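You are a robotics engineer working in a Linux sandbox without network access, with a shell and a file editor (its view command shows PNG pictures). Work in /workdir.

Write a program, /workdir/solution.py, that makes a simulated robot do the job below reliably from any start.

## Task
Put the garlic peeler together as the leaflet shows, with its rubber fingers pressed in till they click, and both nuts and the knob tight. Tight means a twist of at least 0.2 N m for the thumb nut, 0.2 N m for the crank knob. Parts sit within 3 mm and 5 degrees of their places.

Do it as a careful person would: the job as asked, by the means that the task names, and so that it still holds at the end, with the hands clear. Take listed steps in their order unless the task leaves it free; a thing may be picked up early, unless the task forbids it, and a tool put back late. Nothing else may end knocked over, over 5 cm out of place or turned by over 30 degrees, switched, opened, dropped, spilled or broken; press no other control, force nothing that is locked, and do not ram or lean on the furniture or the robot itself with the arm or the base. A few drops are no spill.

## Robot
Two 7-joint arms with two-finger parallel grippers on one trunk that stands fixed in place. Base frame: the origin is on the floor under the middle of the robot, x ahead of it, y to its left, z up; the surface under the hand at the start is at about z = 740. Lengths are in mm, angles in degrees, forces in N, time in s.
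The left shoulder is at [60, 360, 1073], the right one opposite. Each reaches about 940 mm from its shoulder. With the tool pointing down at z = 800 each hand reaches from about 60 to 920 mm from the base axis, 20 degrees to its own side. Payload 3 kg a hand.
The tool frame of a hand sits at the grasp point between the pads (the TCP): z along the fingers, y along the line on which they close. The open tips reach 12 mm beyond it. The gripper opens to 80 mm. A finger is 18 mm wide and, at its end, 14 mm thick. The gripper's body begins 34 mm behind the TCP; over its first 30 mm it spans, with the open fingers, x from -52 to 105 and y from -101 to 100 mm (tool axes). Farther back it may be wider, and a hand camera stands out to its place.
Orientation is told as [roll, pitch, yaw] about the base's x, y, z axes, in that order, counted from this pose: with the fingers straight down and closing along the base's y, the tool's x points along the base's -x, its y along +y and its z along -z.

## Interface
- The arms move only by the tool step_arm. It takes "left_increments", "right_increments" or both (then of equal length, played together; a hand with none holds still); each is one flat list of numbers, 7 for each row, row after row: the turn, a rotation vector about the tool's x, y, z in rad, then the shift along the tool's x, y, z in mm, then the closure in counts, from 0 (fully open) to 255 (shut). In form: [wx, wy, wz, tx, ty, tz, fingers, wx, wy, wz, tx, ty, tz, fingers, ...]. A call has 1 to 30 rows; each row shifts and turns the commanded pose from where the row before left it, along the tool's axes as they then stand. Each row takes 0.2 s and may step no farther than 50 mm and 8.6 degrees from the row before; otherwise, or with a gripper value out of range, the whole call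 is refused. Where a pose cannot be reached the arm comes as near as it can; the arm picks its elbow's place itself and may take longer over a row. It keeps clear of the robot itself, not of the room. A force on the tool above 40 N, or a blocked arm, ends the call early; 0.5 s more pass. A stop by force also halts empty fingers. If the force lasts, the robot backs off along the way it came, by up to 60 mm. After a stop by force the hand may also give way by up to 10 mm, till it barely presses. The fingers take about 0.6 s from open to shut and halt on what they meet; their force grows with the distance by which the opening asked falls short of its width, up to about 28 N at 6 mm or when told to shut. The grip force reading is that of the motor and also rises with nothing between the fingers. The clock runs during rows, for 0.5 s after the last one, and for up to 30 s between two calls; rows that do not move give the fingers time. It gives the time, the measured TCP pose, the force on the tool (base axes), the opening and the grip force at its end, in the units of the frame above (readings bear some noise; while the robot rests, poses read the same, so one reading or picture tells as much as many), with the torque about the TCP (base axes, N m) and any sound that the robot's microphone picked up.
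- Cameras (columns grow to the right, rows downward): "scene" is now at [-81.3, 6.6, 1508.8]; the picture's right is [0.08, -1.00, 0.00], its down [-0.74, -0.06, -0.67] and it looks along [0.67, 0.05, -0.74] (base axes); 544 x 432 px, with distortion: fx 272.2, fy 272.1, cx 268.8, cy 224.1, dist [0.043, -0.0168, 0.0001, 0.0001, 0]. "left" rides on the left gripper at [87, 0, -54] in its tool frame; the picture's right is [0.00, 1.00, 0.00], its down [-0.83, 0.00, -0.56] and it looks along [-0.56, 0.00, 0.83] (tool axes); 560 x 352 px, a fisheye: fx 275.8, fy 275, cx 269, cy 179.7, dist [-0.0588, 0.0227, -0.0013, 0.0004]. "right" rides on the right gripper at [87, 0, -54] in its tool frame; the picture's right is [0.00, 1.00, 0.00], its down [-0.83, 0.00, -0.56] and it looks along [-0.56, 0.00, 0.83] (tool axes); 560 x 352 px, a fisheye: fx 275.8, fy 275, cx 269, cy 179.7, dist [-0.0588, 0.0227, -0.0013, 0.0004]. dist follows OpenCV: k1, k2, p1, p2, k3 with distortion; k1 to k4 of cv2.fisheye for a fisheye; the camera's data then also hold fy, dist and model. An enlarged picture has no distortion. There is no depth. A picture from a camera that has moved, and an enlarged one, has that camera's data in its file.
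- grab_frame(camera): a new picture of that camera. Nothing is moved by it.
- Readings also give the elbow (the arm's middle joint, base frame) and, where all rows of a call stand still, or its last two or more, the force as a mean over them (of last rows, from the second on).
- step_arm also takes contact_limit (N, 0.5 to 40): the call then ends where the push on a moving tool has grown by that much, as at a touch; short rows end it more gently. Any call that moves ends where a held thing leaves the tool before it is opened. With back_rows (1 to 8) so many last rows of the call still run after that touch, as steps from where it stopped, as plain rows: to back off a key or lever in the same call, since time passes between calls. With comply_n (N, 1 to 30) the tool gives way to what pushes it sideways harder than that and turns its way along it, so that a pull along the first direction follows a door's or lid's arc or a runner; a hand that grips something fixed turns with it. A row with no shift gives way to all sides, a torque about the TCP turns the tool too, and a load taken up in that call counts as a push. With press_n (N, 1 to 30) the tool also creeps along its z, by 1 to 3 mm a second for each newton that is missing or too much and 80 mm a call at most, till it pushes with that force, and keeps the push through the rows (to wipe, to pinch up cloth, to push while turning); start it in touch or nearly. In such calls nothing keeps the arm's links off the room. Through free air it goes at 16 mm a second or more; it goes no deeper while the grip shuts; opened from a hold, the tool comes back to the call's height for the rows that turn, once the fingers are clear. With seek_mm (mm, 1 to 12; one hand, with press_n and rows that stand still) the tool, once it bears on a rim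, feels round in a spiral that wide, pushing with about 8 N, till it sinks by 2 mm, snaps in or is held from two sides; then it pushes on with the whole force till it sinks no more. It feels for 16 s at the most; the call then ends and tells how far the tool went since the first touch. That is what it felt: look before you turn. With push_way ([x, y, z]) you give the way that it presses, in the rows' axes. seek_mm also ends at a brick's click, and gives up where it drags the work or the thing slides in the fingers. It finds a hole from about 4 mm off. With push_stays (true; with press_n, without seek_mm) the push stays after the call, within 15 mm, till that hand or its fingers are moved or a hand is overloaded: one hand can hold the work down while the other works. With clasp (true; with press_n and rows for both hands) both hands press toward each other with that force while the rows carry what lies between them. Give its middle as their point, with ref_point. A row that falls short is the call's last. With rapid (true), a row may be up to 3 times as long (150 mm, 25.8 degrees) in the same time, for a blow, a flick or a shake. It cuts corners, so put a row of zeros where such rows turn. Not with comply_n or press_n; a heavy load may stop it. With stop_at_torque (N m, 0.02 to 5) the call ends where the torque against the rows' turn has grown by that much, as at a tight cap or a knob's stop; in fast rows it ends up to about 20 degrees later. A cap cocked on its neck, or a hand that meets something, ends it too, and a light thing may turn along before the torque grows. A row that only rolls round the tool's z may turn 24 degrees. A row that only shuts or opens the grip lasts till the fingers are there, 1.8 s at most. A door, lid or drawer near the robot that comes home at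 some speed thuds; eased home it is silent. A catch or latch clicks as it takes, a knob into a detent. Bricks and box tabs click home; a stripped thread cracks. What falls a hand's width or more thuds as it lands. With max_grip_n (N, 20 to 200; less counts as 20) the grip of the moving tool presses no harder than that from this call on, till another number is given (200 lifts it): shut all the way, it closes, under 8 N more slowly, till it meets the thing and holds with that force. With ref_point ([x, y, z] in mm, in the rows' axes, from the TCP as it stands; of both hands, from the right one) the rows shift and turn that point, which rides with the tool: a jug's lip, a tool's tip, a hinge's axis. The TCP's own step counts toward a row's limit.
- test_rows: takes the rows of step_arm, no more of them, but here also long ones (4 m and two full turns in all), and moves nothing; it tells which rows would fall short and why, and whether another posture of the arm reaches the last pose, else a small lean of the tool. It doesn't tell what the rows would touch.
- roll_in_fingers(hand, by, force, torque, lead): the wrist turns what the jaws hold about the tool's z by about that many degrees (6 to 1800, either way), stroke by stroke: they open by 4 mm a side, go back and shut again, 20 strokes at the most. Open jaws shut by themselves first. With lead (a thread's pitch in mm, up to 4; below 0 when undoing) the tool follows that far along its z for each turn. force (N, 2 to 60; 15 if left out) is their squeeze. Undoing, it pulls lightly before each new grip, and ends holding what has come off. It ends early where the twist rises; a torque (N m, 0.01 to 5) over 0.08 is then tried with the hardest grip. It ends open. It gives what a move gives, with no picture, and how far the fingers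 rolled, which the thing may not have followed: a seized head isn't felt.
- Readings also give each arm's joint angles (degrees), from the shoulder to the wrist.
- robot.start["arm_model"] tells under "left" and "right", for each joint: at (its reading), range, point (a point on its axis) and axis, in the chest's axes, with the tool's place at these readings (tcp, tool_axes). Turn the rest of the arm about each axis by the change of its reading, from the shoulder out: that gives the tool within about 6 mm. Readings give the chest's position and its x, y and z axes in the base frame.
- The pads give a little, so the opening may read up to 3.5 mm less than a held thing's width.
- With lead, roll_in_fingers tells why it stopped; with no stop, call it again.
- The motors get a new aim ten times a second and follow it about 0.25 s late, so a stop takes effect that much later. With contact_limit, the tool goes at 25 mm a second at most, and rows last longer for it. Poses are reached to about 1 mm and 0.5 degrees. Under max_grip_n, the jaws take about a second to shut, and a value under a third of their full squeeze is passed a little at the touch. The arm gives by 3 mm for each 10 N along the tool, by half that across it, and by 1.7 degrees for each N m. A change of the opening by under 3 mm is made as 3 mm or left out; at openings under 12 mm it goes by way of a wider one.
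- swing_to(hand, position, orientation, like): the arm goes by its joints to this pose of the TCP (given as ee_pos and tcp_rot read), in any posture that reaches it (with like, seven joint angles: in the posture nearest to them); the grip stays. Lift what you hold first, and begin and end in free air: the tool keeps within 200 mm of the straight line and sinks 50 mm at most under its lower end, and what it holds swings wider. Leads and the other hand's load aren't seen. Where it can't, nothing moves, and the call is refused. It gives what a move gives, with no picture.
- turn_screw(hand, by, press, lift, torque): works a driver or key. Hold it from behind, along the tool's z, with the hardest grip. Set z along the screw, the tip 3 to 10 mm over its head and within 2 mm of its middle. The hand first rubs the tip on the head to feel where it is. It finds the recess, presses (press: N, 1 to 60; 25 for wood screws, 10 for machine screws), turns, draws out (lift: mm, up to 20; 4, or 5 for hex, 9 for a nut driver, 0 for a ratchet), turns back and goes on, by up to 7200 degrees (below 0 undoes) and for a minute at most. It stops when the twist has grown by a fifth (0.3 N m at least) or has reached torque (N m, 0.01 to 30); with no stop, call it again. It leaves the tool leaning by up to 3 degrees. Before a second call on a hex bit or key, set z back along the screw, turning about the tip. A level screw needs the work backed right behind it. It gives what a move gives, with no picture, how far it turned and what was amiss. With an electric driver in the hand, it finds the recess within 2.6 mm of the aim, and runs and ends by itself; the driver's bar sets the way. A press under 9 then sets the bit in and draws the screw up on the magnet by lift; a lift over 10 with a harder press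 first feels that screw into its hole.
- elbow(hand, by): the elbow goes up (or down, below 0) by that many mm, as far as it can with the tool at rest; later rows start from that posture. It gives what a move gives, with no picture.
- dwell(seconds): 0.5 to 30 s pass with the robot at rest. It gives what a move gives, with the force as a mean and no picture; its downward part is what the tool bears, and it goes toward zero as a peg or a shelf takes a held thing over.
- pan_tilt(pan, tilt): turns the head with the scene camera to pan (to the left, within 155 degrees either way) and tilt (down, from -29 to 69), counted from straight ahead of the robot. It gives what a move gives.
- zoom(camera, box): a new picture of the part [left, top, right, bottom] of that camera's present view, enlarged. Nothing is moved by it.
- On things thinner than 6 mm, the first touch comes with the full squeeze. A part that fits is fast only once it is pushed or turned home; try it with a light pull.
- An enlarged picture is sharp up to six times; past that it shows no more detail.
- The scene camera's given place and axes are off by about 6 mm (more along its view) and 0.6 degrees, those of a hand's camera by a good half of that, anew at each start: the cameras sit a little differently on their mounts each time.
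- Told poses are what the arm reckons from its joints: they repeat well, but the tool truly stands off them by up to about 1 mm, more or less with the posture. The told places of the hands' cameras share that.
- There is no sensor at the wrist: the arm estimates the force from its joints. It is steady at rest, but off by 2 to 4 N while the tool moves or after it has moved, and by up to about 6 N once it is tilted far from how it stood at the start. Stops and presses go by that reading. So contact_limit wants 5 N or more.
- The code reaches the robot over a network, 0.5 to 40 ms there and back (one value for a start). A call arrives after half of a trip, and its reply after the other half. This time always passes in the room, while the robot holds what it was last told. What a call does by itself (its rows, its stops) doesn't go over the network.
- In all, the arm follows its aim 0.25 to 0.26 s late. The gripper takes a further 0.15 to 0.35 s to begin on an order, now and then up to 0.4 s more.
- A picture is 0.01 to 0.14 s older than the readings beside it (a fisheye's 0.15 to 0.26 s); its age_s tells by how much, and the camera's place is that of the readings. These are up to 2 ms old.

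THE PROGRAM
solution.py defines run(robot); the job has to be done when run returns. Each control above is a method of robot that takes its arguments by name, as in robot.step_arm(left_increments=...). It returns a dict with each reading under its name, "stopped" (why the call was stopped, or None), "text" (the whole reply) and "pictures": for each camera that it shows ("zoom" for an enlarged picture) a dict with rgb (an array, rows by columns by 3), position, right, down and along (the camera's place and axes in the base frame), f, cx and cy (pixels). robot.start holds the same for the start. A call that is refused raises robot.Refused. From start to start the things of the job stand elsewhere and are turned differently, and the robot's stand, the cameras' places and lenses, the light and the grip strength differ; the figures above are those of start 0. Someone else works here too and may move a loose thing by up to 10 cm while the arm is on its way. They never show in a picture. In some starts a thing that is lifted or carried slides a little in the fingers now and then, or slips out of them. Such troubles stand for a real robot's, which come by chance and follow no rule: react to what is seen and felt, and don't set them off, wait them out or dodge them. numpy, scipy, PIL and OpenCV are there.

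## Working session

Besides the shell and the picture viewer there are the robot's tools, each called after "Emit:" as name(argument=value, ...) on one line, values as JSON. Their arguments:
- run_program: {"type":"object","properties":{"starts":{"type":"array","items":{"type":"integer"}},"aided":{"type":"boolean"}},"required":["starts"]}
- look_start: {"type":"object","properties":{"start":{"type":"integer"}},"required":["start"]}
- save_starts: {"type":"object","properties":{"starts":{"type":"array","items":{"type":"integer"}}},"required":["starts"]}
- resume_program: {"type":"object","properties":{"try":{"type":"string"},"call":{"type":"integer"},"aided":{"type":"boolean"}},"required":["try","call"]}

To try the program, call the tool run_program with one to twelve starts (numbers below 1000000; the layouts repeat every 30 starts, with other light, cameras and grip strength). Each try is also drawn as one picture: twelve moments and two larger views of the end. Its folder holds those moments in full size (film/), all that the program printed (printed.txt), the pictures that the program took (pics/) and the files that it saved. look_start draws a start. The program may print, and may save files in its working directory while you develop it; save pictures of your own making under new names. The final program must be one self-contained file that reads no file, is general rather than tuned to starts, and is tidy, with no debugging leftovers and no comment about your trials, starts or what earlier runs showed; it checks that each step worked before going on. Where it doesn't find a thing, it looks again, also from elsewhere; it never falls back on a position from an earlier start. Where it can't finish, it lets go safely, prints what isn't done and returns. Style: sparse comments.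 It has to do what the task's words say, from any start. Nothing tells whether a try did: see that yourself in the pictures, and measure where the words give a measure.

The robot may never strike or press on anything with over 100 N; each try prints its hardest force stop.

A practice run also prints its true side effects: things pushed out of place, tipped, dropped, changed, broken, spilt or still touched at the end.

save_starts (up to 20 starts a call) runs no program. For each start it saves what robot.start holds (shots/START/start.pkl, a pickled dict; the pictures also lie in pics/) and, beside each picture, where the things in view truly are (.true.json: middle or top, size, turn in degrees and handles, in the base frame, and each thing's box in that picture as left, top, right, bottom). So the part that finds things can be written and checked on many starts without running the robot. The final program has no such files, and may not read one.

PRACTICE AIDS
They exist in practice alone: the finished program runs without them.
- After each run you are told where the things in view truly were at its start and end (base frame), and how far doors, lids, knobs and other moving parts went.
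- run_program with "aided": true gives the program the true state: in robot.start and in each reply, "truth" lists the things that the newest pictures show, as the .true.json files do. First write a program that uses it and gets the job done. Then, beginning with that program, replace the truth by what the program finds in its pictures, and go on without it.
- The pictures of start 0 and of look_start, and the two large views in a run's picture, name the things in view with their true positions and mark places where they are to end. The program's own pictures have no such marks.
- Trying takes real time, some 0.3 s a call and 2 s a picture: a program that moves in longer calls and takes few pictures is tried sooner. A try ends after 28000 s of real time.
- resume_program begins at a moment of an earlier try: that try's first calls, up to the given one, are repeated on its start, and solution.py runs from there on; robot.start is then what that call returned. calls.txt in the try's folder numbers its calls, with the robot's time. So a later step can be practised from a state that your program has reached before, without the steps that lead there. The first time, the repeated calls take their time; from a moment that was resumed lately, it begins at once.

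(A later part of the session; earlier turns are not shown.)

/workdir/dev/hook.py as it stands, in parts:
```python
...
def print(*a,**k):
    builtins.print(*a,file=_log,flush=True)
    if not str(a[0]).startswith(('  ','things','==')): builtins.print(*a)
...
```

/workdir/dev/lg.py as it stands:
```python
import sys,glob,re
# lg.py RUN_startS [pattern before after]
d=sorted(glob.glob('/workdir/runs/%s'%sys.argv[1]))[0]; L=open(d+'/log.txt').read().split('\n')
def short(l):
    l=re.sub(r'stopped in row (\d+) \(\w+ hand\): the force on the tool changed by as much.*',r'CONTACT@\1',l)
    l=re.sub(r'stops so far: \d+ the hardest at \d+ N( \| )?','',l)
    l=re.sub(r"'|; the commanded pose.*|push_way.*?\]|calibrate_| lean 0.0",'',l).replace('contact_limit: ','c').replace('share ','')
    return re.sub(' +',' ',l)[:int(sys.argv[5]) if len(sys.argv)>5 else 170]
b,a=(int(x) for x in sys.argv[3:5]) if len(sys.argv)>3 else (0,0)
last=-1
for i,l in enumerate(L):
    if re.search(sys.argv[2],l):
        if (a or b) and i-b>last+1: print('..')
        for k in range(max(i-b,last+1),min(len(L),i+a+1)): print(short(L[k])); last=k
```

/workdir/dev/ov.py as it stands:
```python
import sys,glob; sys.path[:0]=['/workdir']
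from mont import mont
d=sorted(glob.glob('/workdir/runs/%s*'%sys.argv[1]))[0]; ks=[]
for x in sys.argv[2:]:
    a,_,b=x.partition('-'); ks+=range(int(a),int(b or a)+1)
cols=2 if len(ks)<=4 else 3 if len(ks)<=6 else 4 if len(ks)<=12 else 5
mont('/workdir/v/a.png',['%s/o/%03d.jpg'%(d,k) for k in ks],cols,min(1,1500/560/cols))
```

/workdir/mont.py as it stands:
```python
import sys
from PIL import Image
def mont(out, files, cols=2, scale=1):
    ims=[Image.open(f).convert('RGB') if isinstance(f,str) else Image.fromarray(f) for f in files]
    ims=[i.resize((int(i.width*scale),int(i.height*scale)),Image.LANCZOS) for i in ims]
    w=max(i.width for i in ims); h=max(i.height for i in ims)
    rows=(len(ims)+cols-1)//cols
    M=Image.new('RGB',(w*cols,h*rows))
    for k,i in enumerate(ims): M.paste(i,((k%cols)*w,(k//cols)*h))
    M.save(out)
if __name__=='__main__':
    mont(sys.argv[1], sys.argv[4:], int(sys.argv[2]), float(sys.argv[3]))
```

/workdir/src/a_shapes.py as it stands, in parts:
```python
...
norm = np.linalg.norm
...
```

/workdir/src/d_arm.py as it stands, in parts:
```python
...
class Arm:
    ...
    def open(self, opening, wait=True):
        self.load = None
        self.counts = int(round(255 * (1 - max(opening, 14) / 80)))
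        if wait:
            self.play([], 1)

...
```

```bash
cd /workdir; cat dev/dry.py dev/mock.py
```

```text
exec(open('/workdir/dev/truth.py').read())
def dry(s):
    job=surveyed(s); out=[]; t0=time.time()
    for t in job.things:
        t.riders=[r for r in job.things if (t.kind,r.kind) in (('bar','rails'),('block','shaft'))]
    def take(thing,planner):
        plan=required(planner(job.arms),thing); a=plan.arm
        try: viewpoint(a,plan.pose@plan.grip.tool,thing,thing.shape,thing.pose)
        except Trouble: out.append('NOVIEW')
        a.load,a.hold,a.girth=thing,inv(plan.grip.tool),plan.grip.width; job.last=plan; job.p0=thing.place[:2].round().astype(int)
        job.reading[a.side+'_grip_width']=plan.grip.width
        return plan
    def put_down(arm,goal):
        out.append('MOVE(%s %s %s>%s %.1f)'%(arm.load.kind,arm.side[0],job.p0,goal[:2,3].round().astype(int),job.last.cost)); arm.load.pose=goal; arm.load=None
    def hand_over(g):
        t=g.other; t.load,g.load=g.load,None; t.hold=inv(UPRIGHT_FINGER.tool); t.girth=13; job.reading[t.side+'_grip_width']=13; return t
    def measure(arm,thing,tool,mark=None,offset=np.eye(4)):
        sh=SHAPES[mark or thing.kind]; T=thing.pose@offset; U=viewpoint(arm,tool,thing,sh,T)
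        v=arm.preview(U,thing); P=apply(T,sh.points); seen=v.unhidden(P,v.project(P)).mean()
        if seen<0.7 or U[2,3]>990: out.append('{%s %.2f z%d}'%(mark or thing.kind,seen,U[2,3]))
    job.take,job.put_down,job.hand_over,job.measure=take,put_down,hand_over,measure
    for a in job.arms: a.parked=True
    for kind in STEPS:
        try:
            arm=job.fetch(kind); thing=arm.load
            goal=job.best_goal(arm,thing,Grip(inv(arm.hold),arm.girth,0))
            job.sight_seat(arm,kind,goal)
            st=arm.strain(goal@inv(arm.hold))
            out.append('%s:%s%.1f'%(kind[:2],arm.side[0],job.last.cost)+('/%.1f'%st if st>0.6 else ''))
            if kind=='knob':
                S=job.crank_stop(arm.other); out.append('stop %.1f a%d'%(arm.other.strain(S),wrap(bearing(S[:3,3]-job.first('base').place)-bearing(job.first('base').pose[:,0])+19.6,180)))
            arm.load=None
        except Trouble as e:
            thing=job.loose([kind])[0] if job.loose([kind]) else None
            out.append('FAIL(%s %s)'%(e,thing and thing.place[:2].round())); goal=job.goals(kind)[0]
            for a in job.arms: a.load=None
        if thing: thing.pose=goal; thing.fitted=job.support(kind).fitted=True
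    print(s,'%.0fs'%(time.time()-t0),job.missing() or '',' '.join(out),flush=True)
if __name__=='__main__':
    for s in map(int,sys.argv[1:]): dry(s)
exec(open('/workdir/dev/truth.py').read())
from scipy.spatial.transform import Rotation
import os
class Mock:
    class Refused(Exception): pass
    def __init__(s,n):
        s.start=pickle.load(open(f'/workdir/shots/{n}/start.pkl','rb')); s.r=dict(s.start); s.n=n; s.calls=0; s.t=0; s.w=27; s.notes=[]; s.zooms=0
        s.P=pickle.load(open((glob.glob(f'/workdir/runs/007_start{n}/pics.pkl')+glob.glob(f'/workdir/runs/024_start{n}/pics.pkl'))[0],'rb'))
    def reply(s,**k):
        s.calls+=1; s.r=dict(s.r,stopped=None,text='heard: snap',t=s.t,**k); return s.r
    def note(s,m):
        import traceback
        m+=' in '+'<'.join(x.name for x in traceback.extract_stack()[-3:2:-1] if x.name not in('call','play','g','persist','run1','fit'))
        if not any(n.split(' in ')[1]==m.split(' in ')[1] and n[:8]==m[:8] for n in s.notes): s.notes.append(m)
    def step_arm(s,left_increments=None,right_increments=None,**o):
        json.dumps([left_increments,right_increments,o])
        arm=s.job.arms[left_increments is None]; rows=np.reshape(left_increments or right_increments,(-1,7)); T=arm.pose; h=arm.side
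        assert 1<=len(rows)<=30
        for r in rows:
            a=np.degrees(norm(r[:3]))
            assert norm(r[3:6])<=50 and (a<=8.6 or norm(r[:2])<1e-6 and a<24),r
            T=T@shift(*r[3:6])@spin(np.degrees(r[:3])); s.t+=0.2
            if norm(r[:6])>1e-6:
                if arm.strain(T)==np.inf: s.note('REACH %s %s'%(h,arm.coordinates(T).round()))
                ign=[t for t in s.job.things if t is arm.load or t.distance(T[None,:3,3])[0]<16]
                g=s.job.clearance(T,arm.width,ign)
                if g<0: s.note('HIT %s %.0f at %s'%(h,g,T[:3,3].round()))
        s.t+=.5
        w=80*(1-rows[-1,6]/255)
        if rows[-1,6]==255: w=s.w
        e=Rotation.from_matrix(T[:3,:3]@np.diag([-1.,1,-1])).as_euler('xyz',degrees=True)
        return s.reply(**{h+'_ee_pos':T[:3,3].tolist(),h+'_tcp_rot':e.tolist(),h+'_grip_width':w,h+'_moment':[0,0,.4]})
    def pan_tilt(s,**k): return s.reply()
    dwell=elbow=pan_tilt
    def roll_in_fingers(s,**k): return s.reply(**{'fingers rolled':720.,k['hand']+'_grip_width':42})
    def grab_frame(s,camera): s.k=0; return dict(pictures=dict(scene=s.P[0]))
    def zoom(s,camera,box):
        s.zooms+=1
        if camera=='scene': s.k+=1; return dict(pictures=dict(zoom=s.P[s.k]))
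        assert box[0]>=0 and box[1]>=0 and box[2]<=560 and box[3]<=352,box
        arm=s.job.arms[camera=='right']; r,d,a,p=(arm.pose@arm.eyes[0])[:3].T
        return dict(pictures=dict(zoom=dict(rgb=np.zeros((50,50,3),np.uint8),position=p,right=r,down=d,along=a,f=30.,cx=25.,cy=25.)))
_loc,_ref=locate,refine
def locate(view,shape,T,*a): return _loc(view,shape,T,*a) if view.camera.name=='scene' else (T,.9)
def refine(views,shape,T,*a): return _ref(views,shape,T,*a) if views[0].camera.name=='scene' else (T,.9)
def pre(cls,name,fn):
    f=getattr(cls,name)
    def g(self,*a): fn(self,*a); return f(self,*a)
    setattr(cls,name,g)
pre(Workbench,'grasp',lambda s,arm,th,grip,rise:(setattr(s.robot,'w',grip.width),s.robot.log.append('%s:%s'%(th.kind[:2],arm.side[0]))))
pre(Assembly,'receive',lambda s,*a:setattr(s.robot,'w',13))
pre(Assembly,'crank_stop',lambda s,*a:setattr(s.robot,'w',0))
pre(Assembly,'turn_down',lambda s,*a:setattr(s.robot,'w',27))
pre(Workbench,'put_down',lambda s,*a:s.robot.log.append('PUT'))
def run1(n):
    m=Mock(n); m.log=[]; job=m.job=Assembly(m); t0=time.time()
    try:
        job.get_bearings()
        for k in STEPS: job.fit(k)
        job.free_hands()
    except Trouble as e: m.notes.append('TROUBLE %s'%e)
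    print(n,'%.0fs'%(time.time()-t0),'calls',m.calls,'zooms',m.zooms,'t %.0f'%m.t,' '.join(m.log)); [print('    ',x) for x in m.notes]; sys.stdout.flush()
if __name__=='__main__':
    for n in map(int,sys.argv[1:]): run1(n)
```

```bash
cd /workdir; python dev/lg.py 026_start0 '== step 14' 0 45 200; echo; python dev/lg.py 026_start13 '== step 14' 0 30 200
```

```text
..
== step 14 crank call 764 t 1545 real 1964
 #765 t1550 l p[457.0 422.2 830.3] e[0.3 0.4 -0.7] F[-3 1 -1] w35.0 
 [145] l spot crank 0.89 d[ 1.2 0.6 -0.7] r[ 0. 0. -0.1] -> [479.9 476.7 739.3] yaw -112.0
 #767 t1552 l p[478.6 473.6 813.8] e[-0.2 -0.4 0.5] F[-1 -2 0] w35.0 
 [146] l spot crank 0.92 d[-0. -0.1 0. ] r[-0. -0. -0.1] -> [479.9 476.6 739.3] yaw -112.1
 both 0.88 d[0. 0.1 0.1] -> [479.9 476.7 739.4] yaw -112.0
 #769 t1553 l p[478.3 473.7 803.8] e[-0.5 -0.3 0.4] F[-1 -1 1] w35.0 
 #770 t1554 l p[479.4 473.6 803.9] e[0.2 -0.6 0.9] F[0 -1 1] w35.0 
 #771 t1555 l p[479.4 474.8 802.7] e[0.7 0.4 0.1] F[0 -1 1] w35.0 
 #772 t1556 l p[478.2 473.7 803.8] e[-0.0 -0.1 0.7] F[-1 0 0] w35.0 
 #773 t1560 l {c9} p[478.2 473.6 753.1] e[-0.0 -0.2 0.7] F[0 0 1] w35.0 
 #774 t1561 l p[478.2 473.6 753.1] e[-0.0 -0.2 0.7] F[0 0 1] w25.5 
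 #775 t1562 l p[478.2 473.6 753.1] e[-0.0 -0.2 0.7] F[0 0 1] w25.5 
 #776 t1563 l p[478.9 473.7 777.8] e[0.7 -0.1 0.4] F[-3 0 0] w25.5 
 #777 t1565 l p[478.5 473.5 792.9] e[0.3 -0.3 0.5] F[-4 -1 0] w25.5 
 > grasp crank [480. 477. 739.] w25.5/25.2 cost 0.0 gap 28.0
 [147] l check_hold crank 0.82 d[ 0.1 -0.1 -0.4] r[ 0.1 0.3 -0.4] -> [480. 477.2 779.6] yaw -111.6
 TRUTH {name: peeler crank, centre: [723.0, 39.0, 913.0], yaw: -79.0, tilt: 0, foot_top_z: [888.0, 937.0]}
 #779 t1571 l p[717.3 67.5 901.9] e[1.4 1.2 0.9] F[-1 0 1] w25.5 
 [148] l spot shaft 0.94 d[-0.1 -0.9 0.6] r[-0. 0. 1.] -> [710.9 97. 786.1] yaw -18.4
 #781 t1573 l p[711.5 93.2 894.7] e[0.1 -0.1 -0.6] F[-1 0 1] w25.5 
 [149] l check_hold crank 0.64 d[ 0.2 -0.1 -0.2] r[ 0. -0.4 -0.4] -> [711. 97. 881.6] yaw -77.9
 #783 t1574 l p[711.4 93.3 895.8] e[-0.1 0.1 0.6] F[-1 -1 0] w25.5 
 #784 t1576 l p[711.8 93.6 877.5] e[0.3 0.4 -0.2] F[-1 0 2] w25.5 
 #785 t1577 l p[711.9 93.6 877.5] e[0.6 0.8 -0.3] F[-1 0 2] w25.5 
 #786 t1578 l p[710.8 92.4 878.3] e[-0.2 -0.0 0.4] F[-2 1 2] w25.5 
 #787 t1579 l p[711.9 93.6 877.6] e[0.3 0.6 0.2] F[-2 0 2] w25.5 
 #788 t1582 l {c9} p[712.0 93.4 863.2] e[0.4 0.4 1.8] F[-2 -2 3] w25.5 
 > lower left [0.5 0.3 0.1] tilt 0.3 F[-2.1, -1.5, 3.4]
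 #789 t1585 l {c20} p[711.9 93.5 863.1] e[0.3 0.5 17.7] F[-1 0 2] w25.5 CONTACT@8
 > pressed True snap False left [ 0.4 0.4 -0. ] tilt 0.3 F[-1.3, 0.0, 2.5]
 TRUTH {name: peeler crank, centre: [718.0, 63.0, 872.0], yaw: -79.0, tilt: 5, foot_top_z: [844.0, 900.0]}
 #790 t1586 l p[711.9 93.5 863.0] e[0.0 0.0 -0.1] F[-1 0 2] w37.4 
 #791 t1587 l p[711.9 93.1 883.1] e[0.0 -0.4 0.0] F[0 0 2] w37.4 
 #792 t1588 l p[711.6 93.4 907.6] e[-0.3 -0.1 -0.5] F[-2 0 0] w37.4 
 [150] l spot crank 0.42 d[-0.8 6.6 0.6] r[-0. 0. -0.3] -> [710.3 103.6 850.6] yaw -78.7
 !! Lost(the crank is not where it was) spot:1214 < fit:1587
Trouble: the crank is not where it was
 #794 t1595 l p[247.7 697.4 1100.6] e[-2.3 -2.6 0.6] F[0 0 -1] w37.4 
 #795 t1596 l p[250.0 700.3 1099.6] e[-0.0 0.3 -0.4] F[0 0 0] w37.4 
 #796 t1597 pan_tilt r {pan: 3 tilt: 50} p[250.7 -700.2 1101.2] e[0.7 -0.2 1.2] F[1 -2 0] w28.3 
 #797 t1598 dwell r {seconds: 0.5} p[250.7 -700.2 1101.2] e[0.7 -0.2 1.2] F[2 -2 0] w28.3 
 #805 t1604 l p[528.6 200.0 902.2] e[-0.5 0.3 -0.5] F[-2 0 0] w37.4 
 #807 t1606 l p[529.4 439.5 903.0] e[0.3 -0.2 0.3] F[0 -1 2] w37.4 
 #809 t1607 elbow l {hand: left by: 400} p[529.4 439.5 903.0] e[0.3 -0.2 0.3] F[0 -1 2] w37.4 [-76 7 62 156 -12 -3 -3] 
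 #810 t1611 l p[249.3 699.1 1100.7] e[-0.7 -0.9 0.7] F[-1 1 0] w37.4 

..
== step 14 crank call 638 t 1307 real 1749
 [125] l spot crank 0.71 d[-1. -0.4 0.3] r[-0. 0. -0.2] -> [381.3 458.4 740.3] yaw 18.8
 [126] l spot crank 0.66 d[-0.2 -0.1 -0.3] r[-0. 0. -0.2] -> [381.1 458.4 740. ] yaw 18.7
 both 0.63 d[ 0.2 0.1 -0.1] -> [381.3 458.5 739.9] yaw 18.7
 #646 t1325 l {c9} p[384.8 459.0 753.6] e[-0.1 0.0 0.4] F[1 2 3] w35.4 
 > grasp crank [381. 459. 740.] w25.5/25.2 cost 0.0 gap 28.0
 [127] l check_hold crank 0.72 d[ 0.1 -0.5 -1. ] r[ 0.2 0.1 -1.2] -> [381.6 457.1 780.7] yaw 19.9 lean 0.3
 TRUTH {name: peeler crank, centre: [521.0, 14.0, 910.0], yaw: -157.0, tilt: 0, foot_top_z: [886.0, 935.0]}
 [128] l spot shaft 0.83 d[-2.1 -0.7 0.8] r[-0. 0. 4.5] -> [577.1 38.3 786.3] yaw -91.9
 [129] l check_hold crank 0.69 d[ 0.5 -0.2 -0. ] r[0.6 0.4 0. ] -> [577.8 38.6 882.2] yaw -152.3 lean 0.9
 #661 t1346 l {c9} p[573.9 36.7 873.5] e[0.9 0.5 12.3] F[2 3 -2] w25.5 CONTACT@6
 > lower left [ 0.5 0.4 11. ] tilt 0.1 F[2.3, 2.9, -2.0]
 #662 t1354 l {press_n: 20 seek_mm: 3 } p[572.8 36.7 864.5] e[-1.1 0.0 -9.0] F[0 2 2] w25.5 the left tool went since the first touch: [-1.2 0.4 -1.1] | stopped in row 3 (left hand): it sank and bears 
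 #663 t1356 l {c20} p[573.8 36.3 863.6] e[1.0 -0.4 15.1] F[1 2 1] w25.5 CONTACT@8
 > pressed True snap False left [ 0.6 -0. 1.2] tilt 1.1 F[1.2, 2.0, 1.4]
 TRUTH {name: peeler crank, centre: [545.0, 22.0, 872.0], yaw: -153.0, tilt: 6, foot_top_z: [844.0, 901.0]}
 [130] l spot crank 0.43 d[5.1 3.3 0.3] r[ 0. 0. -0.5] -> [582.4 41.3 850.3] yaw -152.4
 !! Lost(the crank is not where it was) spot:1214 < fit:1587
Trouble: the crank is not where it was
 #670 t1369 dwell r {seconds: 0.5} p[250.0 -699.7 1099.4] e[0.0 0.3 -0.6] F[-3 2 1] w38.8 
 #682 t1377 elbow l {hand: left by: 400} p[530.2 439.5 902.7] e[1.6 -0.0 0.2] F[0 3 -1] w37.7 [-74 7 60 156 -15 -4 -1] 
 #688 t1389 elbow r {hand: right by: 400} p[529.0 -440.8 903.1] e[-0.3 0.0 0.6] F[-2 1 0] w38.8 [-76 6 62 156 -15 -4 -2] 
 > things [(leaflet, [710, 83]), (block, [377, -180]), (knob, [295, -198])] missing [crank]
 !! Trouble(a crank is not to be seen) fetch:1427 < fit:1580
Trouble: a crank is not to be seen
 #691 t1395 dwell r {seconds: 0.5} p[249.7 -698.7 1100.6] e[-0.3 1.3 0.6] F[-1 0 1] w38.8 
 #699 t1397 elbow l {hand: left by: 400} p[251.1 700.1 1100.5] e[1.1 0.1 0.5] F[-1 1 2] w37.7 [-164 66 124 138 -50 92 13] 
 #702 t1403 elbow l {hand: left by: 400} p[529.7 200.3 903.3] e[1.1 0.8 0.8] F[2 1 0] w37.7 [-49 12 61 144 -75 15 81] 
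 #705 t1407 elbow l {hand: left by: 400} p[529.5 440.0 903.0] e[0.9 0.5 0.5] F[0 2 0] w37.7 [-81 10 60 153 -47 -1 24] 
 #707 t1412 elbow r {hand: right by: 400} p[249.8 -698.6 1100.5] e[-0.2 1.4 0.5] F[-2 1 0] w38.8 [-163 67 124 139 -50 92 14] 
 #710 t1418 elbow r {hand: right by: 400} p[527.9 -200.4 901.5] e[-1.4 0.4 -1.0] F[-2 0 0] w38.8 [-52 14 64 145 -77 16 82] 
```

```bash
cd /workdir; for r in 020 021 022 023; do echo == $r; ls runs/${r}_start0 | tr '\n' ' '; echo; tail -n 25 runs/${r}_start0/printed.txt | cut -c1-220; done
```

```text
== 020
calls.txt film film.png log.txt o pics printed.txt solution.py state11.json state12.json state13.json state14.json 
bush left 5.557968006172587 [-2.3, -1.7, -0.4]
then [1.09 0.49 1.46] 1.093516029542441
crank left 12.204562030383727 [-1.8, -0.7, 2.0]
then [-0.6  -2.36  1.5 ] 0.06477534173099303
knob left 9.8309253769404 [-2.6, -2.1, 2.8]
None [0.2, -0.39, -0.07] [0.0, -0.8, -84.4]
None [0.15, -0.11, 0.0] [-0.5, -1.3, -84.4]
None [-0.09, -0.41, -0.01] [-0.6, -1.1, -84.5]
== 021
calls.txt film film.png log.txt o pics printed.txt solution.py state15.json state16.json 
left 9.184806274519474
strain 0.004042702629779234 0.007714761213868081 room 2.738752493152738 3.608011396676602
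[-15.3, 52.1, 29.2, 89.8, 64.4, 68.7, -133.0]
[ 0.46 -0.03 -0.2 ] 0.18345827337300472 [-6.9, 57.2, 32.5, 85.7, 67.4, 59.6, -133.1]
None [-0.12, -0.42, 0.02] [-0.3, -0.1, 163.3] [0.7, -2.3, 0.1] [ 0.46 -0.03 -0.1 ]
None [-0.1, -0.24, 0.05] [-0.9, -0.4, 163.2] [-0.7, -2.9, -0.5] [ 0.46 -0.03 -0.1 ]
None [0.1, -0.17, -0.11] [-1.7, -0.7, 162.7] [0.8, -2.6, 1.0] [ 0.16 -0.13  0.  ]
None [-0.32, -0.32, -0.02] [-1.3, 0.0, 163.7] [-0.1, -2.3, -0.3] [ 0.16 -0.13 -0.1 ]
None [-0.01, -0.19, -0.01] [-1.0, -0.2, 163.6] [0.5, -3.9, -0.7] [ 0.16 -0.13  0.  ]
== 022
calls.txt film film.png log.txt o pics printed.txt solution.py state15.json state16.json 
strokes: 3 [-0.07, -0.33, -0.08] [0.3, 0.3, 163.5] [0.3, -1.6, 0.0]
-1.0, -2.8, 0.2]
right_mean force: [-1.41, -2.88, 0.29]
right_moment: [0.09, -0.33, 0.13]
right_grip_width: 0.0
right_gripper_force: 21.9
right_joint angles: [-7.2, 57.3, 33.0, 85.8, 67.1, 59.4, -133.1]
right_elbow: [367.0, -352.9, 1185.1]
chest position: [-0.1, 0.1, 1073.0]
chest axes: [[1.0, 0.0, 0.0], [0.0, 1.0, 0.0], [0.0, 0.0, 1.0]]
head pan, tilt: [3.1, 49.9]
fingers rolled: 360.0
strokes: 3 [-0.13, -0.25, 0.05] [0.4, 0.1, 164.0] [-1.0, -2.8, 0.2]
-0.6, -2.5, 0.2]
right_mean force: [-1.43, -2.61, 0.37]
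right_moment: [0.17, -0.31, 0.16]
right_grip_width: 0.0
right_gripper_force: 22.3
right_joint angles: [-7.2, 57.3, 33.0, 85.9, 67.1, 59.3, -133.1]
right_elbow: [367.2, -354.0, 1185.1]
chest position: [-0.1, 0.1, 1073.0]
chest axes: [[1.0, 0.0, 0.0], [0.0, 1.0, 0.0], [0.0, 0.0, 1.0]]
head pan, tilt: [3.1, 49.9]
fingers rolled: 360.0
strokes: 3 [-0.03, -0.27, 0.06] [0.8, 0.3, 164.4] [-0.6, -2.5, 0.2]
== 023
calls.txt film film.png log.txt pics printed.txt solution.py state15.json state16.json 
0 [0.2, 0.2, -19.1] [-0.37, -0.12, 0.24] [0.1, 2.8, 1.2] 26.9 | [-3.6, -2.4, -0.3] [692.4, 17.4, 883.6] []
1 [0.0, 0.1, -23.1] [-0.15, -0.18, 0.37] [-0.8, 2.3, 0.6] 26.9 | [-3.4, -2.7, -0.3] [692.5, 17.3, 883.6] []
2 [-0.3, 0.0, -27.3] [-0.1, -0.26, 0.12] [-0.7, 1.1, 0.3] 26.6 | [-2.8, -2.4, -0.4] [692.7, 17.2, 883.5] []
3 [-0.2, 0.0, -31.4] [-0.11, -0.25, 0.01] [-0.8, 1.6, -0.8] 26.2 | [-1.6, -2.0, -1.2] [693.6, 16.8, 883.3] []
4 [0.0, -0.3, -35.1] [-0.14, -0.16, 0.2] [-0.3, 0.8, -1.3] 26.2 | [-4.2, -3.8, -0.9] [692.6, 17.1, 883.5] []
5 [0.0, 0.0, -39.1] [-0.3, -0.31, 0.28] [-1.2, 2.0, -2.1] 26.2 | [-4.8, -4.2, -0.9] [692.4, 17.1, 883.5] []
6 [-0.2, 0.0, -54.0] [-0.07, -0.32, 0.39] [-1.7, -0.1, -0.9] 26.2 | [-5.4, -4.3, -0.5] [692.2, 17.2, 883.6] []
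7 [-0.3, -0.1, -69.0] [-0.03, -0.26, 0.44] [-2.0, 2.2, -2.2] 26.2 | [-6.6, -4.7, -0.7] [691.9, 17.3, 883.5] []
8 [-0.1, 0.2, -84.1] [0.03, -0.36, 0.33] [1.1, 1.0, -0.3] 26.9 | [-5.3, -4.6, -0.3] [692.5, 16.9, 883.6] []
9 [-0.1, -0.1, -99.4] [-0.42, -0.21, 0.03] [-1.2, 1.0, 2.0] 26.2 | [-0.8, -2.4, 0.1] [693.8, 17.2, 883.7] []
10 [0.0, 0.0, -114.1] [-0.05, -0.05, 0.36] [2.8, -0.8, 2.4] 26.9 | [-5.9, -4.2, 0.8] [692.4, 17.5, 883.7] []
11 [-0.4, 0.2, -129.3] [0.3, -0.25, 0.1] [0.5, -0.3, 0.7] 26.6 | [-2.3, -2.9, 0.5] [693.8, 16.6, 883.5] []
12 [-0.2, 0.2, -144.3] [0.26, -0.14, 0.25] [1.5, -2.8, 0.5] 26.9 | [-5.9, -3.5, 1.7] [692.2, 17.6, 884.2] []
13 [-0.4, -0.1, -159.2] [0.13, -0.04, 0.19] [-0.5, -1.9, 2.1] 26.6 | [-2.8, -2.6, 1.1] [693.2, 17.4, 884.3] []
```

```bash
cd /workdir; python dev/ov.py 026_start0 147-150
```

```text
(no output)
```

View /workdir/v/a.png

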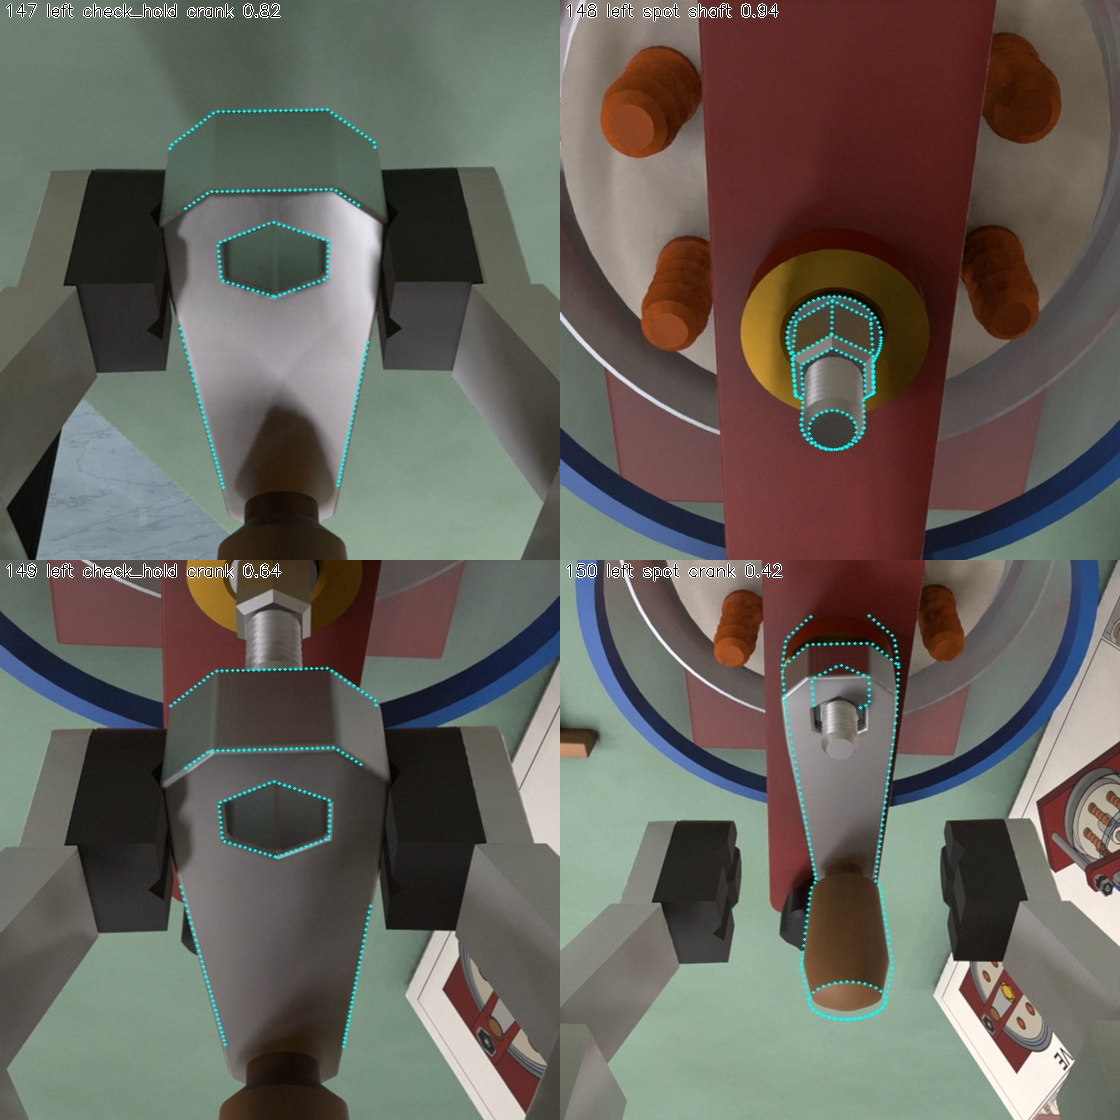

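```bash
cd /workdir; python dev/lg.py 026_start0 '== step 8' 0 42 175; echo; python dev/lg.py 026_start5 '== step 13' 0 14 175
```

```text
..
== step 8 shaft call 497 t 865 real 863
 #501 t875 dwell r {seconds: 0.5} p[250.7 -700.0 1101.3] e[0.7 0.0 1.3] F[1 1 1] w28.3 
 #509 t877 elbow l {hand: left by: 400} p[250.5 699.6 1100.0] e[0.5 -0.4 0.0] F[0 -1 -2] w24.1 [-35 -32 -22 143 -13 67 -20] 
 [103] l spot shaft 0.93 d[-1.5 1.1 0.7] r[0. 0. 0.3] -> [ 489.5 -246.2 745.7] yaw -89.8
 [104] l spot shaft 0.94 d[ 0.1 -0.2 0.3] r[ 0. 0. -0.2] -> [ 489.6 -246.4 746. ] yaw -150.0
 both 0.71 d[0.2 0.5 0.6] -> [ 489.9 -245.9 746.6] yaw -150.3
 #517 t894 l {c9} p[489.7 -245.8 805.4] e[-0.2 0.1 -0.5] F[-2 2 0] w24.1 
 > grasp shaft [ 490. -246. 747.] w11.5/14.0 cost 0.0 gap 28.0
 [105] l check_hold shaft 0.46 d[-2. 0.1 0. ] r[ 0.6 2.4 -0.2] -> [ 489.7 -244.6 786.5] yaw -150.2 lean 2.6
 [106] l check_hold shaft 0.44 d[ 6.4 14. 0. ] r[0.6 0.1 9.4] -> [ 487.7 -247.7 773.3] yaw -150.7 lean 9.3
 TRUTH {name: drive shaft, centre: [717.0, 90.0, 858.0], yaw: -16.0, tilt: 2, foot_top_z: [813.0, 902.0]}
 [107] l spot rotor 0.95 d[ 0.3 -0.1 -0.7] r[ 0. -0. 0.2] -> [711.4 96.3 764.3] yaw -78.2
 #528 t909 l p[711.3 97.2 876.3] e[1.4 -0.4 2.1] F[-2 1 3] w10.5 stopped in row 2 (left hand): the force on the tool passed its limit at 63 N (the readings are from after the 
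 !! Trouble(the left arm falls short) travel:908 < insert:1513 < fit:1582
Trouble: the left arm falls short
 TRUTH {name: drive shaft, centre: [489.0, -245.0, 802.0], yaw: -59.0, tilt: 3, foot_top_z: [757.0, 846.0]}
 #529 t914 l p[489.2 -243.5 834.6] e[-1.4 0.5 -0.6] F[-3 1 0] w10.5 
 #530 t915 l p[490.2 -243.7 824.4] e[-0.4 0.3 -0.3] F[-1 1 0] w10.5 
 #531 t916 l p[490.2 -243.7 824.4] e[-0.7 0.5 -0.6] F[-1 1 0] w10.5 
 #532 t917 l p[491.5 -244.8 825.2] e[0.2 -0.4 -0.1] F[-2 1 0] w10.5 
 #533 t919 l p[490.3 -243.7 824.9] e[-0.3 0.1 -0.0] F[-2 0 0] w10.5 
 #534 t920 l {c9} p[490.2 -244.4 822.6] e[-0.4 -0.6 18.8] F[-2 1 0] w10.5 CONTACT@7
 > lower left [-0.4 -0.4 17.4] tilt 0.0 F[-1.7, 0.7, 0.4]
 #535 t922 l p[490.2 -244.4 822.6] e[0.0 0.0 0.0] F[-2 0 1] w23.4 
 #536 t923 l p[490.3 -243.6 842.8] e[0.1 0.8 0.2] F[0 -1 -1] w23.4 
 #537 t924 l p[490.3 -244.2 867.7] e[0.1 0.2 0.1] F[-2 0 0] w23.4 
 > put down at [ 490. -246. 747.]
 #538 t931 l p[351.7 675.6 1073.2] e[-0.9 -0.8 0.5] F[-3 0 1] w23.4 
 #539 t933 l p[249.6 699.6 1101.4] e[-0.4 -0.4 1.4] F[-1 0 1] w23.4 
 #540 t934 pan_tilt r {pan: 3 tilt: 50} p[250.6 -700.2 1101.4] e[0.6 -0.2 1.4] F[2 -1 1] w28.3 
 #541 t935 dwell r {seconds: 0.5} p[250.5 -700.2 1101.4] e[0.5 -0.2 1.4] F[2 -1 1] w28.3 
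 > things [(leaflet, [825, -71]), (bar, [579, 18]), (rails, [579, 18]), (block, [490, -186]), (shaft, [490, -248]), (drum, [668, -200]), (knob, [486, 50]), (bush, [433, 160]),
 #549 t945 l p[618.0 -61.2 902.4] e[3.5 1.7 1.8] F[-4 0 -1] w23.4 
 #550 t949 l p[478.5 -274.8 863.2] e[4.7 1.5 2.7] F[0 1 0] w23.4 
 #551 t950 l p[474.2 -276.6 859.6] e[0.4 -0.3 -0.9] F[-1 1 -1] w23.4 
 [108] l spot shaft 0.95 d[-1.6 0.8 0.5] r[ 0. 0. -28.3] -> [ 488.6 -247.4 745.9] yaw -118.4
 #553 t952 l p[488.5 -247.5 860.1] e[-0.1 -0.1 0.2] F[0 0 2] w23.4 
 [109] l spot shaft 0.94 d[ 0.1 -0.1 -0. ] r[0. 0. 0.] -> [ 488.7 -247.5 745.8] yaw -118.3
 both 0.91 d[-0. 0.1 0.1] -> [ 488.7 -247.4 746. ] yaw -118.5
 #555 t953 l p[488.0 -247.6 850.1] e[-0.7 -0.2 0.1] F[1 1 0] w23.4 
 #556 t954 l p[488.8 -247.6 850.3] e[-0.5 -0.4 0.4] F[1 1 0] w23.4 
 #557 t957 l {c9} p[489.0 -247.5 804.7] e[-0.3 -0.3 0.2] F[-1 3 -2] w23.4 
 #558 t958 l p[489.0 -247.5 804.7] e[-0.3 -0.3 0.2] F[-1 2 -1] w13.6 

..
== step 13 bush call 635 t 1354 real 1871
 #639 t1364 dwell r {seconds: 0.5} p[251.9 -701.1 1098.9] e[1.9 -1.1 -1.1] F[2 1 1] w38.3 
 [123] l spot bush 0.91 d[ 0.4 2.7 -0.7] r[-0. 0. -0.] -> [490.9 103.5 739.9] yaw -0.6
 [124] l spot bush 0.99 d[-0.2 0.2 0.1] r[-0. -0. 0.] -> [490.7 103.7 740. ] yaw -75.6
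 both 0.89 d[ 0.1 -0.3 -0.3] -> [490.9 103.4 739.7] yaw -75.6
 #653 t1379 l {c9} p[491.5 102.9 762.3] e[0.8 -0.1 -0.6] F[0 -1 0] w38.3 
 > grasp bush [491. 103. 740.] w27.0/28.0 cost 0.0 gap 28.0
 [125] l check_hold bush 0.99 d[-0.2 1.1 -0.2] r[ 0.3 0. -0.1] -> [491.2 103.7 779.7] yaw -75.5 lean 0.6
 !! Trouble(the bush does not go in) insert:1526 < fit:1582
Trouble: the bush does not go in
 #662 t1392 l {c9} p[490.3 103.7 762.1] e[0.6 0.7 1.8] F[-1 -2 5] w27.0 
 > lower left [-0.1 0.7 0.1] tilt 0.2 F[-0.7, -1.8, 5.3]
 > put down at [491. 103. 740.]
 #669 t1404 dwell r {seconds: 0.5} p[252.0 -701.4 1099.0] e[2.0 -1.4 -1.0] F[0 0 2] w38.3 
 > things [(leaflet, [840, 181]), (block, [490, -136]), (knob, [424, 237]), (bush, [490, 102]), (crank, [451, 467])] missing []
```

```bash
cd /workdir; python dev/lg.py 026_start3 '== step 13' 0 22 200; grep -n -i -B8 -A4 'left the tool\|slipped' runs/019_start0/log.txt | cut -c1-200 | head -40
```

```text
..
== step 13 bush call 638 t 1364 real 1697
 #642 t1374 dwell r {seconds: 0.5} p[248.7 -699.6 1102.0] e[-1.3 0.4 2.0] F[-1 0 -2] w39.2 
 !! Trouble(the right arm falls short) travel:908 < measure:1226 < take:1239 < fetch:1436 < fit:1580
Trouble: the right arm falls short
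 #655 t1391 elbow r {hand: right by: 400} p[284.7 361.3 827.8] e[11.9 -6.7 0.2] F[-1 0 -1] w39.2 [42 69 52 67 -54 67 -25] 
 #660 t1404 dwell r {seconds: 0.5} p[250.4 -699.7 1099.0] e[0.4 0.3 -1.0] F[-1 0 -1] w39.2 
 > things [(leaflet, [749, -9]), (block, [391, -84]), (knob, [371, 78]), (bush, [301, 320]), (crank, [619, 523])] missing []
 !! Trouble(the right arm falls short) travel:908 < measure:1226 < take:1239 < fetch:1436 < fit:1580
Trouble: the right arm falls short
 #673 t1420 elbow r {hand: right by: 400} p[283.5 359.2 830.5] e[10.6 -8.8 2.9] F[-1 -1 0] w39.2 [41 69 53 68 -54 67 -24] 
 #678 t1433 dwell r {seconds: 0.5} p[249.7 -699.8 1100.4] e[-0.3 0.2 0.4] F[0 -1 0] w39.2 
 > things [(leaflet, [749, -9]), (block, [391, -84]), (knob, [371, 78]), (bush, [301, 320]), (crank, [619, 523])] missing []
 !! Trouble(the right arm falls short) travel:908 < measure:1226 < take:1239 < fetch:1436 < fit:1580
Trouble: the right arm falls short
 #691 t1449 elbow r {hand: right by: 400} p[275.0 366.3 824.8] e[2.0 -1.8 -2.8] F[0 0 0] w39.2 [36 85 77 64 -80 81 -21] 
 #696 t1463 dwell r {seconds: 0.5} p[250.0 -699.8 1099.9] e[-0.0 0.2 -0.1] F[0 -1 -1] w39.2 
 > things [(leaflet, [749, -9]), (block, [391, -84]), (knob, [371, 78]), (bush, [301, 320]), (crank, [619, 522])] missing []
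 #704 t1467 elbow r {hand: right by: 400} p[250.3 -699.6 1100.1] e[0.3 0.4 0.1] F[0 1 -1] w39.2 [-164 67 124 139 -50 92 13] 
 !! Trouble(the right arm falls short) travel:908 < measure:1226 < take:1239 < fetch:1436 < fit:1580
Trouble: the right arm falls short
 #710 t1480 elbow r {hand: right by: 400} p[277.8 362.7 831.9] e[4.7 -5.5 4.3] F[0 -1 -1] w39.2 [36 81 73 66 -74 78 -21] 
 #714 t1492 dwell r {seconds: 0.5} p[249.5 -698.8 1098.3] e[-0.5 1.2 -1.7] F[0 0 0] w39.2 
 > things [(leaflet, [749, -9]), (block, [391, -84]), (knob, [371, 78]), (bush, [301, 320]), (crank, [619, 523])] missing []
14-  [6] r spot drum share 0.91 d[ 0.6 -0.1  0.9] r[ 0. -0. -0.] -> [713.2  96.4 759.2] yaw 126.9 lean 0.0
15-== step 10 bar call 257 t 427 real 69
16-  #260 t437 elbow l {'hand': 'left' 'by': 400} p[250.7 699.4 1101.6] e[0.7 -0.6 1.6] F[-1 0 0] w27.6 [-36 -32 -22 143 -12 68 -20] 
17-  [7] l spot bar share 0.92 d[-0.1  0.7  0.8] r[0.  0.  0.1] -> [578.2  18.8 752.8] yaw 97.0 lean 0.0
18-  [8] l spot bar share 0.91 d[-0.  -0.4 -0.3] r[-0. -0. -0.] -> [578.1  18.4 752.5] yaw -83.0 lean 0.0
19-      both 0.90 d[ 0.   0.1 -0.1] -> [578.1  18.5 752.4] yaw -83.0 lean 0.0
20-  #267 t451  l {'contact_limit': 9} p[581.1 -0.9 767.5] e[0.2 0.4 0.0] F[-3 -2 0] w49.3  
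21-  [9] l check_hold bar share 0.93 d[0.1 0.8 0.1] r[ 0.2  0.2 -0.2] -> [578.6  19.  796.9] yaw -82.8 lean 0.4
22:  #273 t458  l  p[588.3 74.1 1001.1] e[-2.0 -22.9 -58.8] F[-1 1 -2] w0.0  heard: thud | stopped in row 7 (left hand): the held thing left the tool; the commanded pose is now the measured one
23-Traceback (most recent call last):
24-  File "solution.py", line 1446, in run
25-    job.fit(STEPS[i])
26-    ~~~~~~~^^^^^^^^^^
--
36-    ~~~~~~~~~~^^^^^^^^^^^^^^^^^^^^^^^^^^^^^^^^^^^^^^^^^^^^^^^^^^^^^^^^^
37-  File "solution.py", line 854, in travel
38-    if not self.play(path, 3):
39-           ~~~~~~~~~^^^^^^^^^
40-  File "solution.py", line 790, in play
41-    self.check_load()
42-    ~~~~~~~~~~~~~~~^^
43-  File "solution.py", line 798, in check_load
44:    raise Lost(thing, 'slipped out of the fingers')
45:<run_path>.Lost: the bar slipped out of the fingers
46-
```

```bash
cd /workdir; sed -n 515,530p runs/026_start0/calls.txt | cut -c1-200; python dev/lg.py 026_start0 '#55[7-9]|#56[0-3]' 0 1 150; python dev/ov.py 026_start0 104-106 110; grep -h 'grasp shaft' -A1 runs/02[5-6]*/log.txt | cut -c1-150
```

```text
515 889.5 s zoom
516 891.0 s step_arm
517 893.8 s step_arm
518 894.9 s step_arm
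519 895.9 s step_arm
520 897.4 s step_arm
521 898.9 s step_arm
522 899.0 s zoom
523 903.3 s step_arm
524 903.4 s zoom
525 905.3 s step_arm
526 906.6 s step_arm
527 907.9 s step_arm
528 908.8 s step_arm
529 913.6 s step_arm
530 915.1 s step_arm
..
 #557 t957 l {c9} p[489.0 -247.5 804.7] e[-0.3 -0.3 0.2] F[-1 3 -2] w23.4 
 #558 t958 l p[489.0 -247.5 804.7] e[-0.3 -0.3 0.2] F[-1 2 -1] w13.6 
 #559 t959 l p[489.0 -247.5 804.7] e[-0.3 -0.3 0.2] F[-1 2 -1] w13.6 
 #560 t961 l p[489.0 -247.2 830.0] e[-0.3 0.0 0.5] F[-2 2 -1] w13.6 
 #561 t962 l p[489.1 -247.3 844.8] e[-0.2 -0.1 0.3] F[-1 2 1] w13.6 
 > grasp shaft [ 489. -247. 746.] w13.6/14.0 cost 0.0 gap 28.0
..
 #563 t967 l p[722.6 92.1 895.7] e[1.0 -0.9 0.4] F[0 -1 1] w13.6 
 [111] l spot rotor 0.99 d[ 0.2 -0. -0.9] r[-0. -0. 0.2] -> [711.7 96.3 764.1] yaw -78.0
  > grasp shaft [ 490. -246.  747.] w11.5/14.0 cost 0.0 gap 28.0
  [105] l check_hold shaft share 0.46 d[-2.   0.1  0. ] r[ 0.6  2.4 -0.2] -> [ 489.7 -244.6  786.5] yaw -150.2 lean 2.6
--
  > grasp shaft [ 489. -247.  746.] w13.6/14.0 cost 0.0 gap 28.0
  [110] l check_hold shaft share 0.88 d[-0.4  0.5  0. ] r[-0.   0.2  0.6] -> [ 488.8 -247.2  786.1] yaw -119.1 lean 0.5
--
  > grasp shaft [ 383. -241.  746.] w13.3/14.0 cost 0.0 gap 28.0
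  [88] l check_hold shaft share 0.93 d[-0.1  0.3  0.1] r[0.3 0.2 0.1] -> [ 383.6 -241.4  786. ] yaw -146.0 lean 0.6
--
  > grasp shaft [ 391. -146.  746.] w13.4/14.0 cost 0.0 gap 28.0
  [89] l check_hold shaft share 0.85 d[ 0.4 -0.1  0.2] r[0.  0.2 0.1] -> [ 390.  -145.5  785.5] yaw -90.2 lean 0.5
--
  > grasp shaft [ 491. -196.  746.] w13.5/14.0 cost 0.0 gap 28.0
  [90] l check_hold shaft share 0.83 d[-0.3  0.3  0.3] r[ 0.3  0.2 -0.3] -> [ 491.1 -194.9  785.3] yaw -89.9 lean 0.7
```

View /workdir/v/a.png

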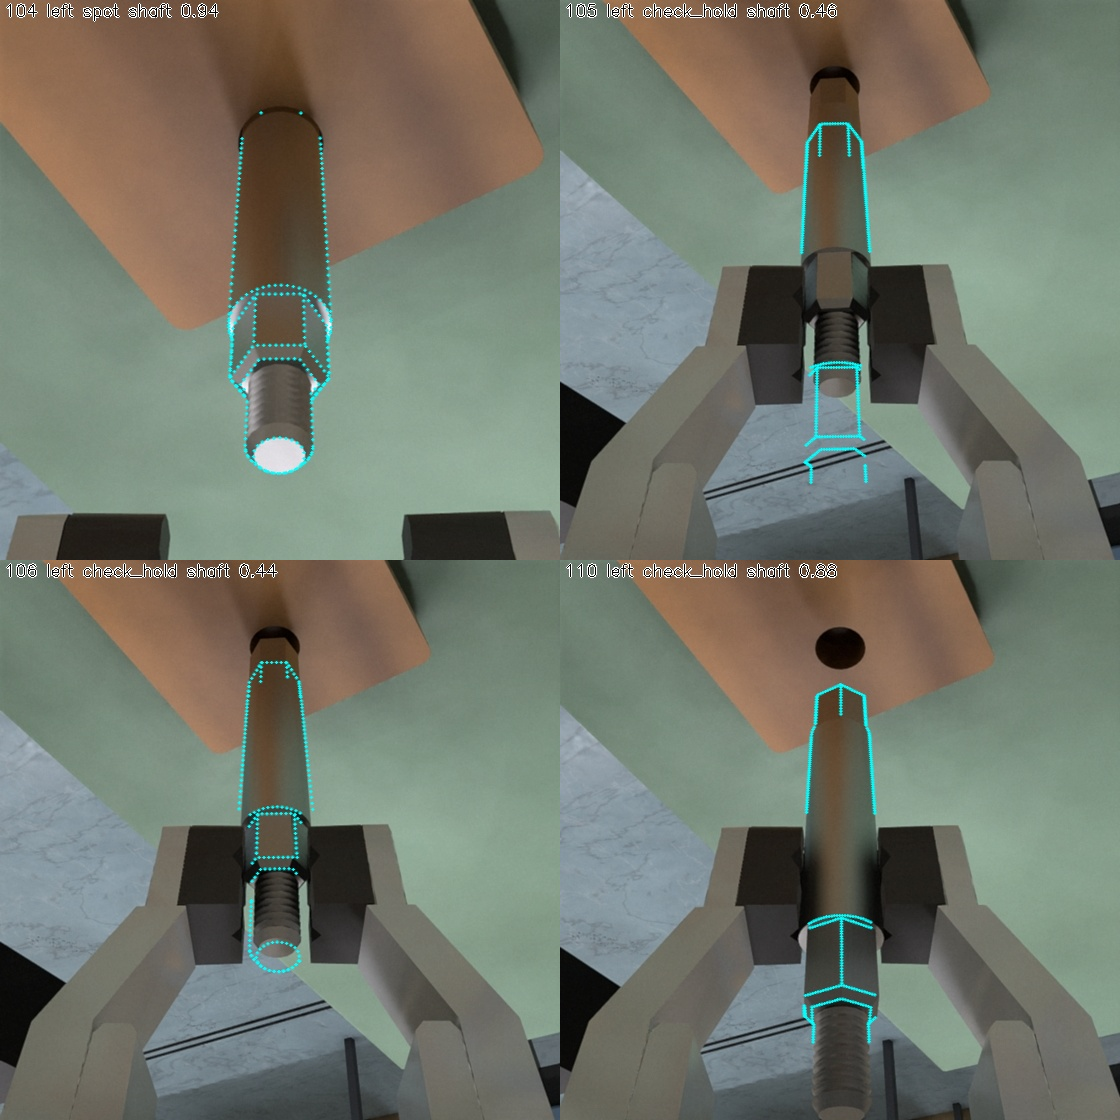

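```bash
cd /workdir; cat > dev/st.py <<'EOF'
import sys,glob,re,collections
import numpy as np
S=collections.defaultdict(list)
for d in sys.argv[1:]:
    for f in glob.glob('/workdir/runs/%s*/log.txt'%d):
        for l in open(f):
            m=re.match(r'\s+\[(\d+)\] (\w) (\w+) (\w+) share ([\d.]+) d\[(.*?)\] r\[(.*?)\]',l)
            if m: S[m[3],m[4]].append((float(m[5]),np.linalg.norm(np.array(m[6].split(),float)),np.linalg.norm(np.array(m[7].split(),float)),f.split('/')[3][:3]+'_'+f.split('/')[3][9:]+':'+m[1]))
for k,v in sorted(S.items()):
    v.sort(); s=[x[0] for x in v]
    print(k[0][:6],k[1],len(v),'med %.2f'%np.median(s),'low',' '.join('%.2f(%s)'%(x[0],x[3]) for x in v[:3] if x[0]<0.7),'| dmax %.1f'%max(x[1] for x in v) if k[0]!='spot' else '')
EOF
python dev/st.py 026 025
```

```text
calibr block 16 med 1.00 low  | dmax 12.6
calibr rotor 34 med 0.95 low  | dmax 10.6
check_ bar 9 med 0.87 low  | dmax 3.3
check_ bush 8 med 0.99 low  | dmax 1.1
check_ crank 6 med 0.69 low 0.61(026_5:137) 0.64(026_0:149) 0.69(026_13:129) | dmax 1.2
check_ drum 10 med 0.97 low  | dmax 3.5
check_ finger 73 med 0.73 low 0.56(026_5:59) 0.60(026_5:84) 0.62(026_3:83) | dmax 2.3
check_ nut 16 med 0.89 low  | dmax 1.4
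check_ pan 10 med 0.80 low 0.68(026_3:12) | dmax 5.0
check_ rotor 8 med 0.79 low  | dmax 0.6
check_ shaft 10 med 0.85 low 0.44(026_0:106) 0.46(026_0:105) | dmax 15.4
receiv finger 48 med 0.98 low  | dmax 2.5
spot bar 16 med 0.91 low  
spot base 4 med 0.87 low  
spot bearing 3 med 0.69 low 0.68(026_13:122) 0.69(026_5:132) 
spot block 4 med 1.00 low  
spot boss 8 med 0.90 low  
spot bush 14 med 0.96 low  
spot crank 9 med 0.64 low 0.41(026_5:140) 0.42(026_0:150) 0.43(026_13:130) 
spot drum 14 med 0.97 low  
spot finger 121 med 0.95 low 0.20(026_13:74) 0.24(026_0:70) 0.28(026_0:78) 
spot nut 26 med 0.83 low 0.69(026_3:116) 
spot pan 14 med 0.82 low 0.04(026_0:11) 
spot rotor 45 med 0.95 low  
spot shaft 17 med 0.91 low  
spot stud 16 med 0.81 low 0.61(026_5:107) 0.68(026_13:104) 0.68(026_5:108) 
```

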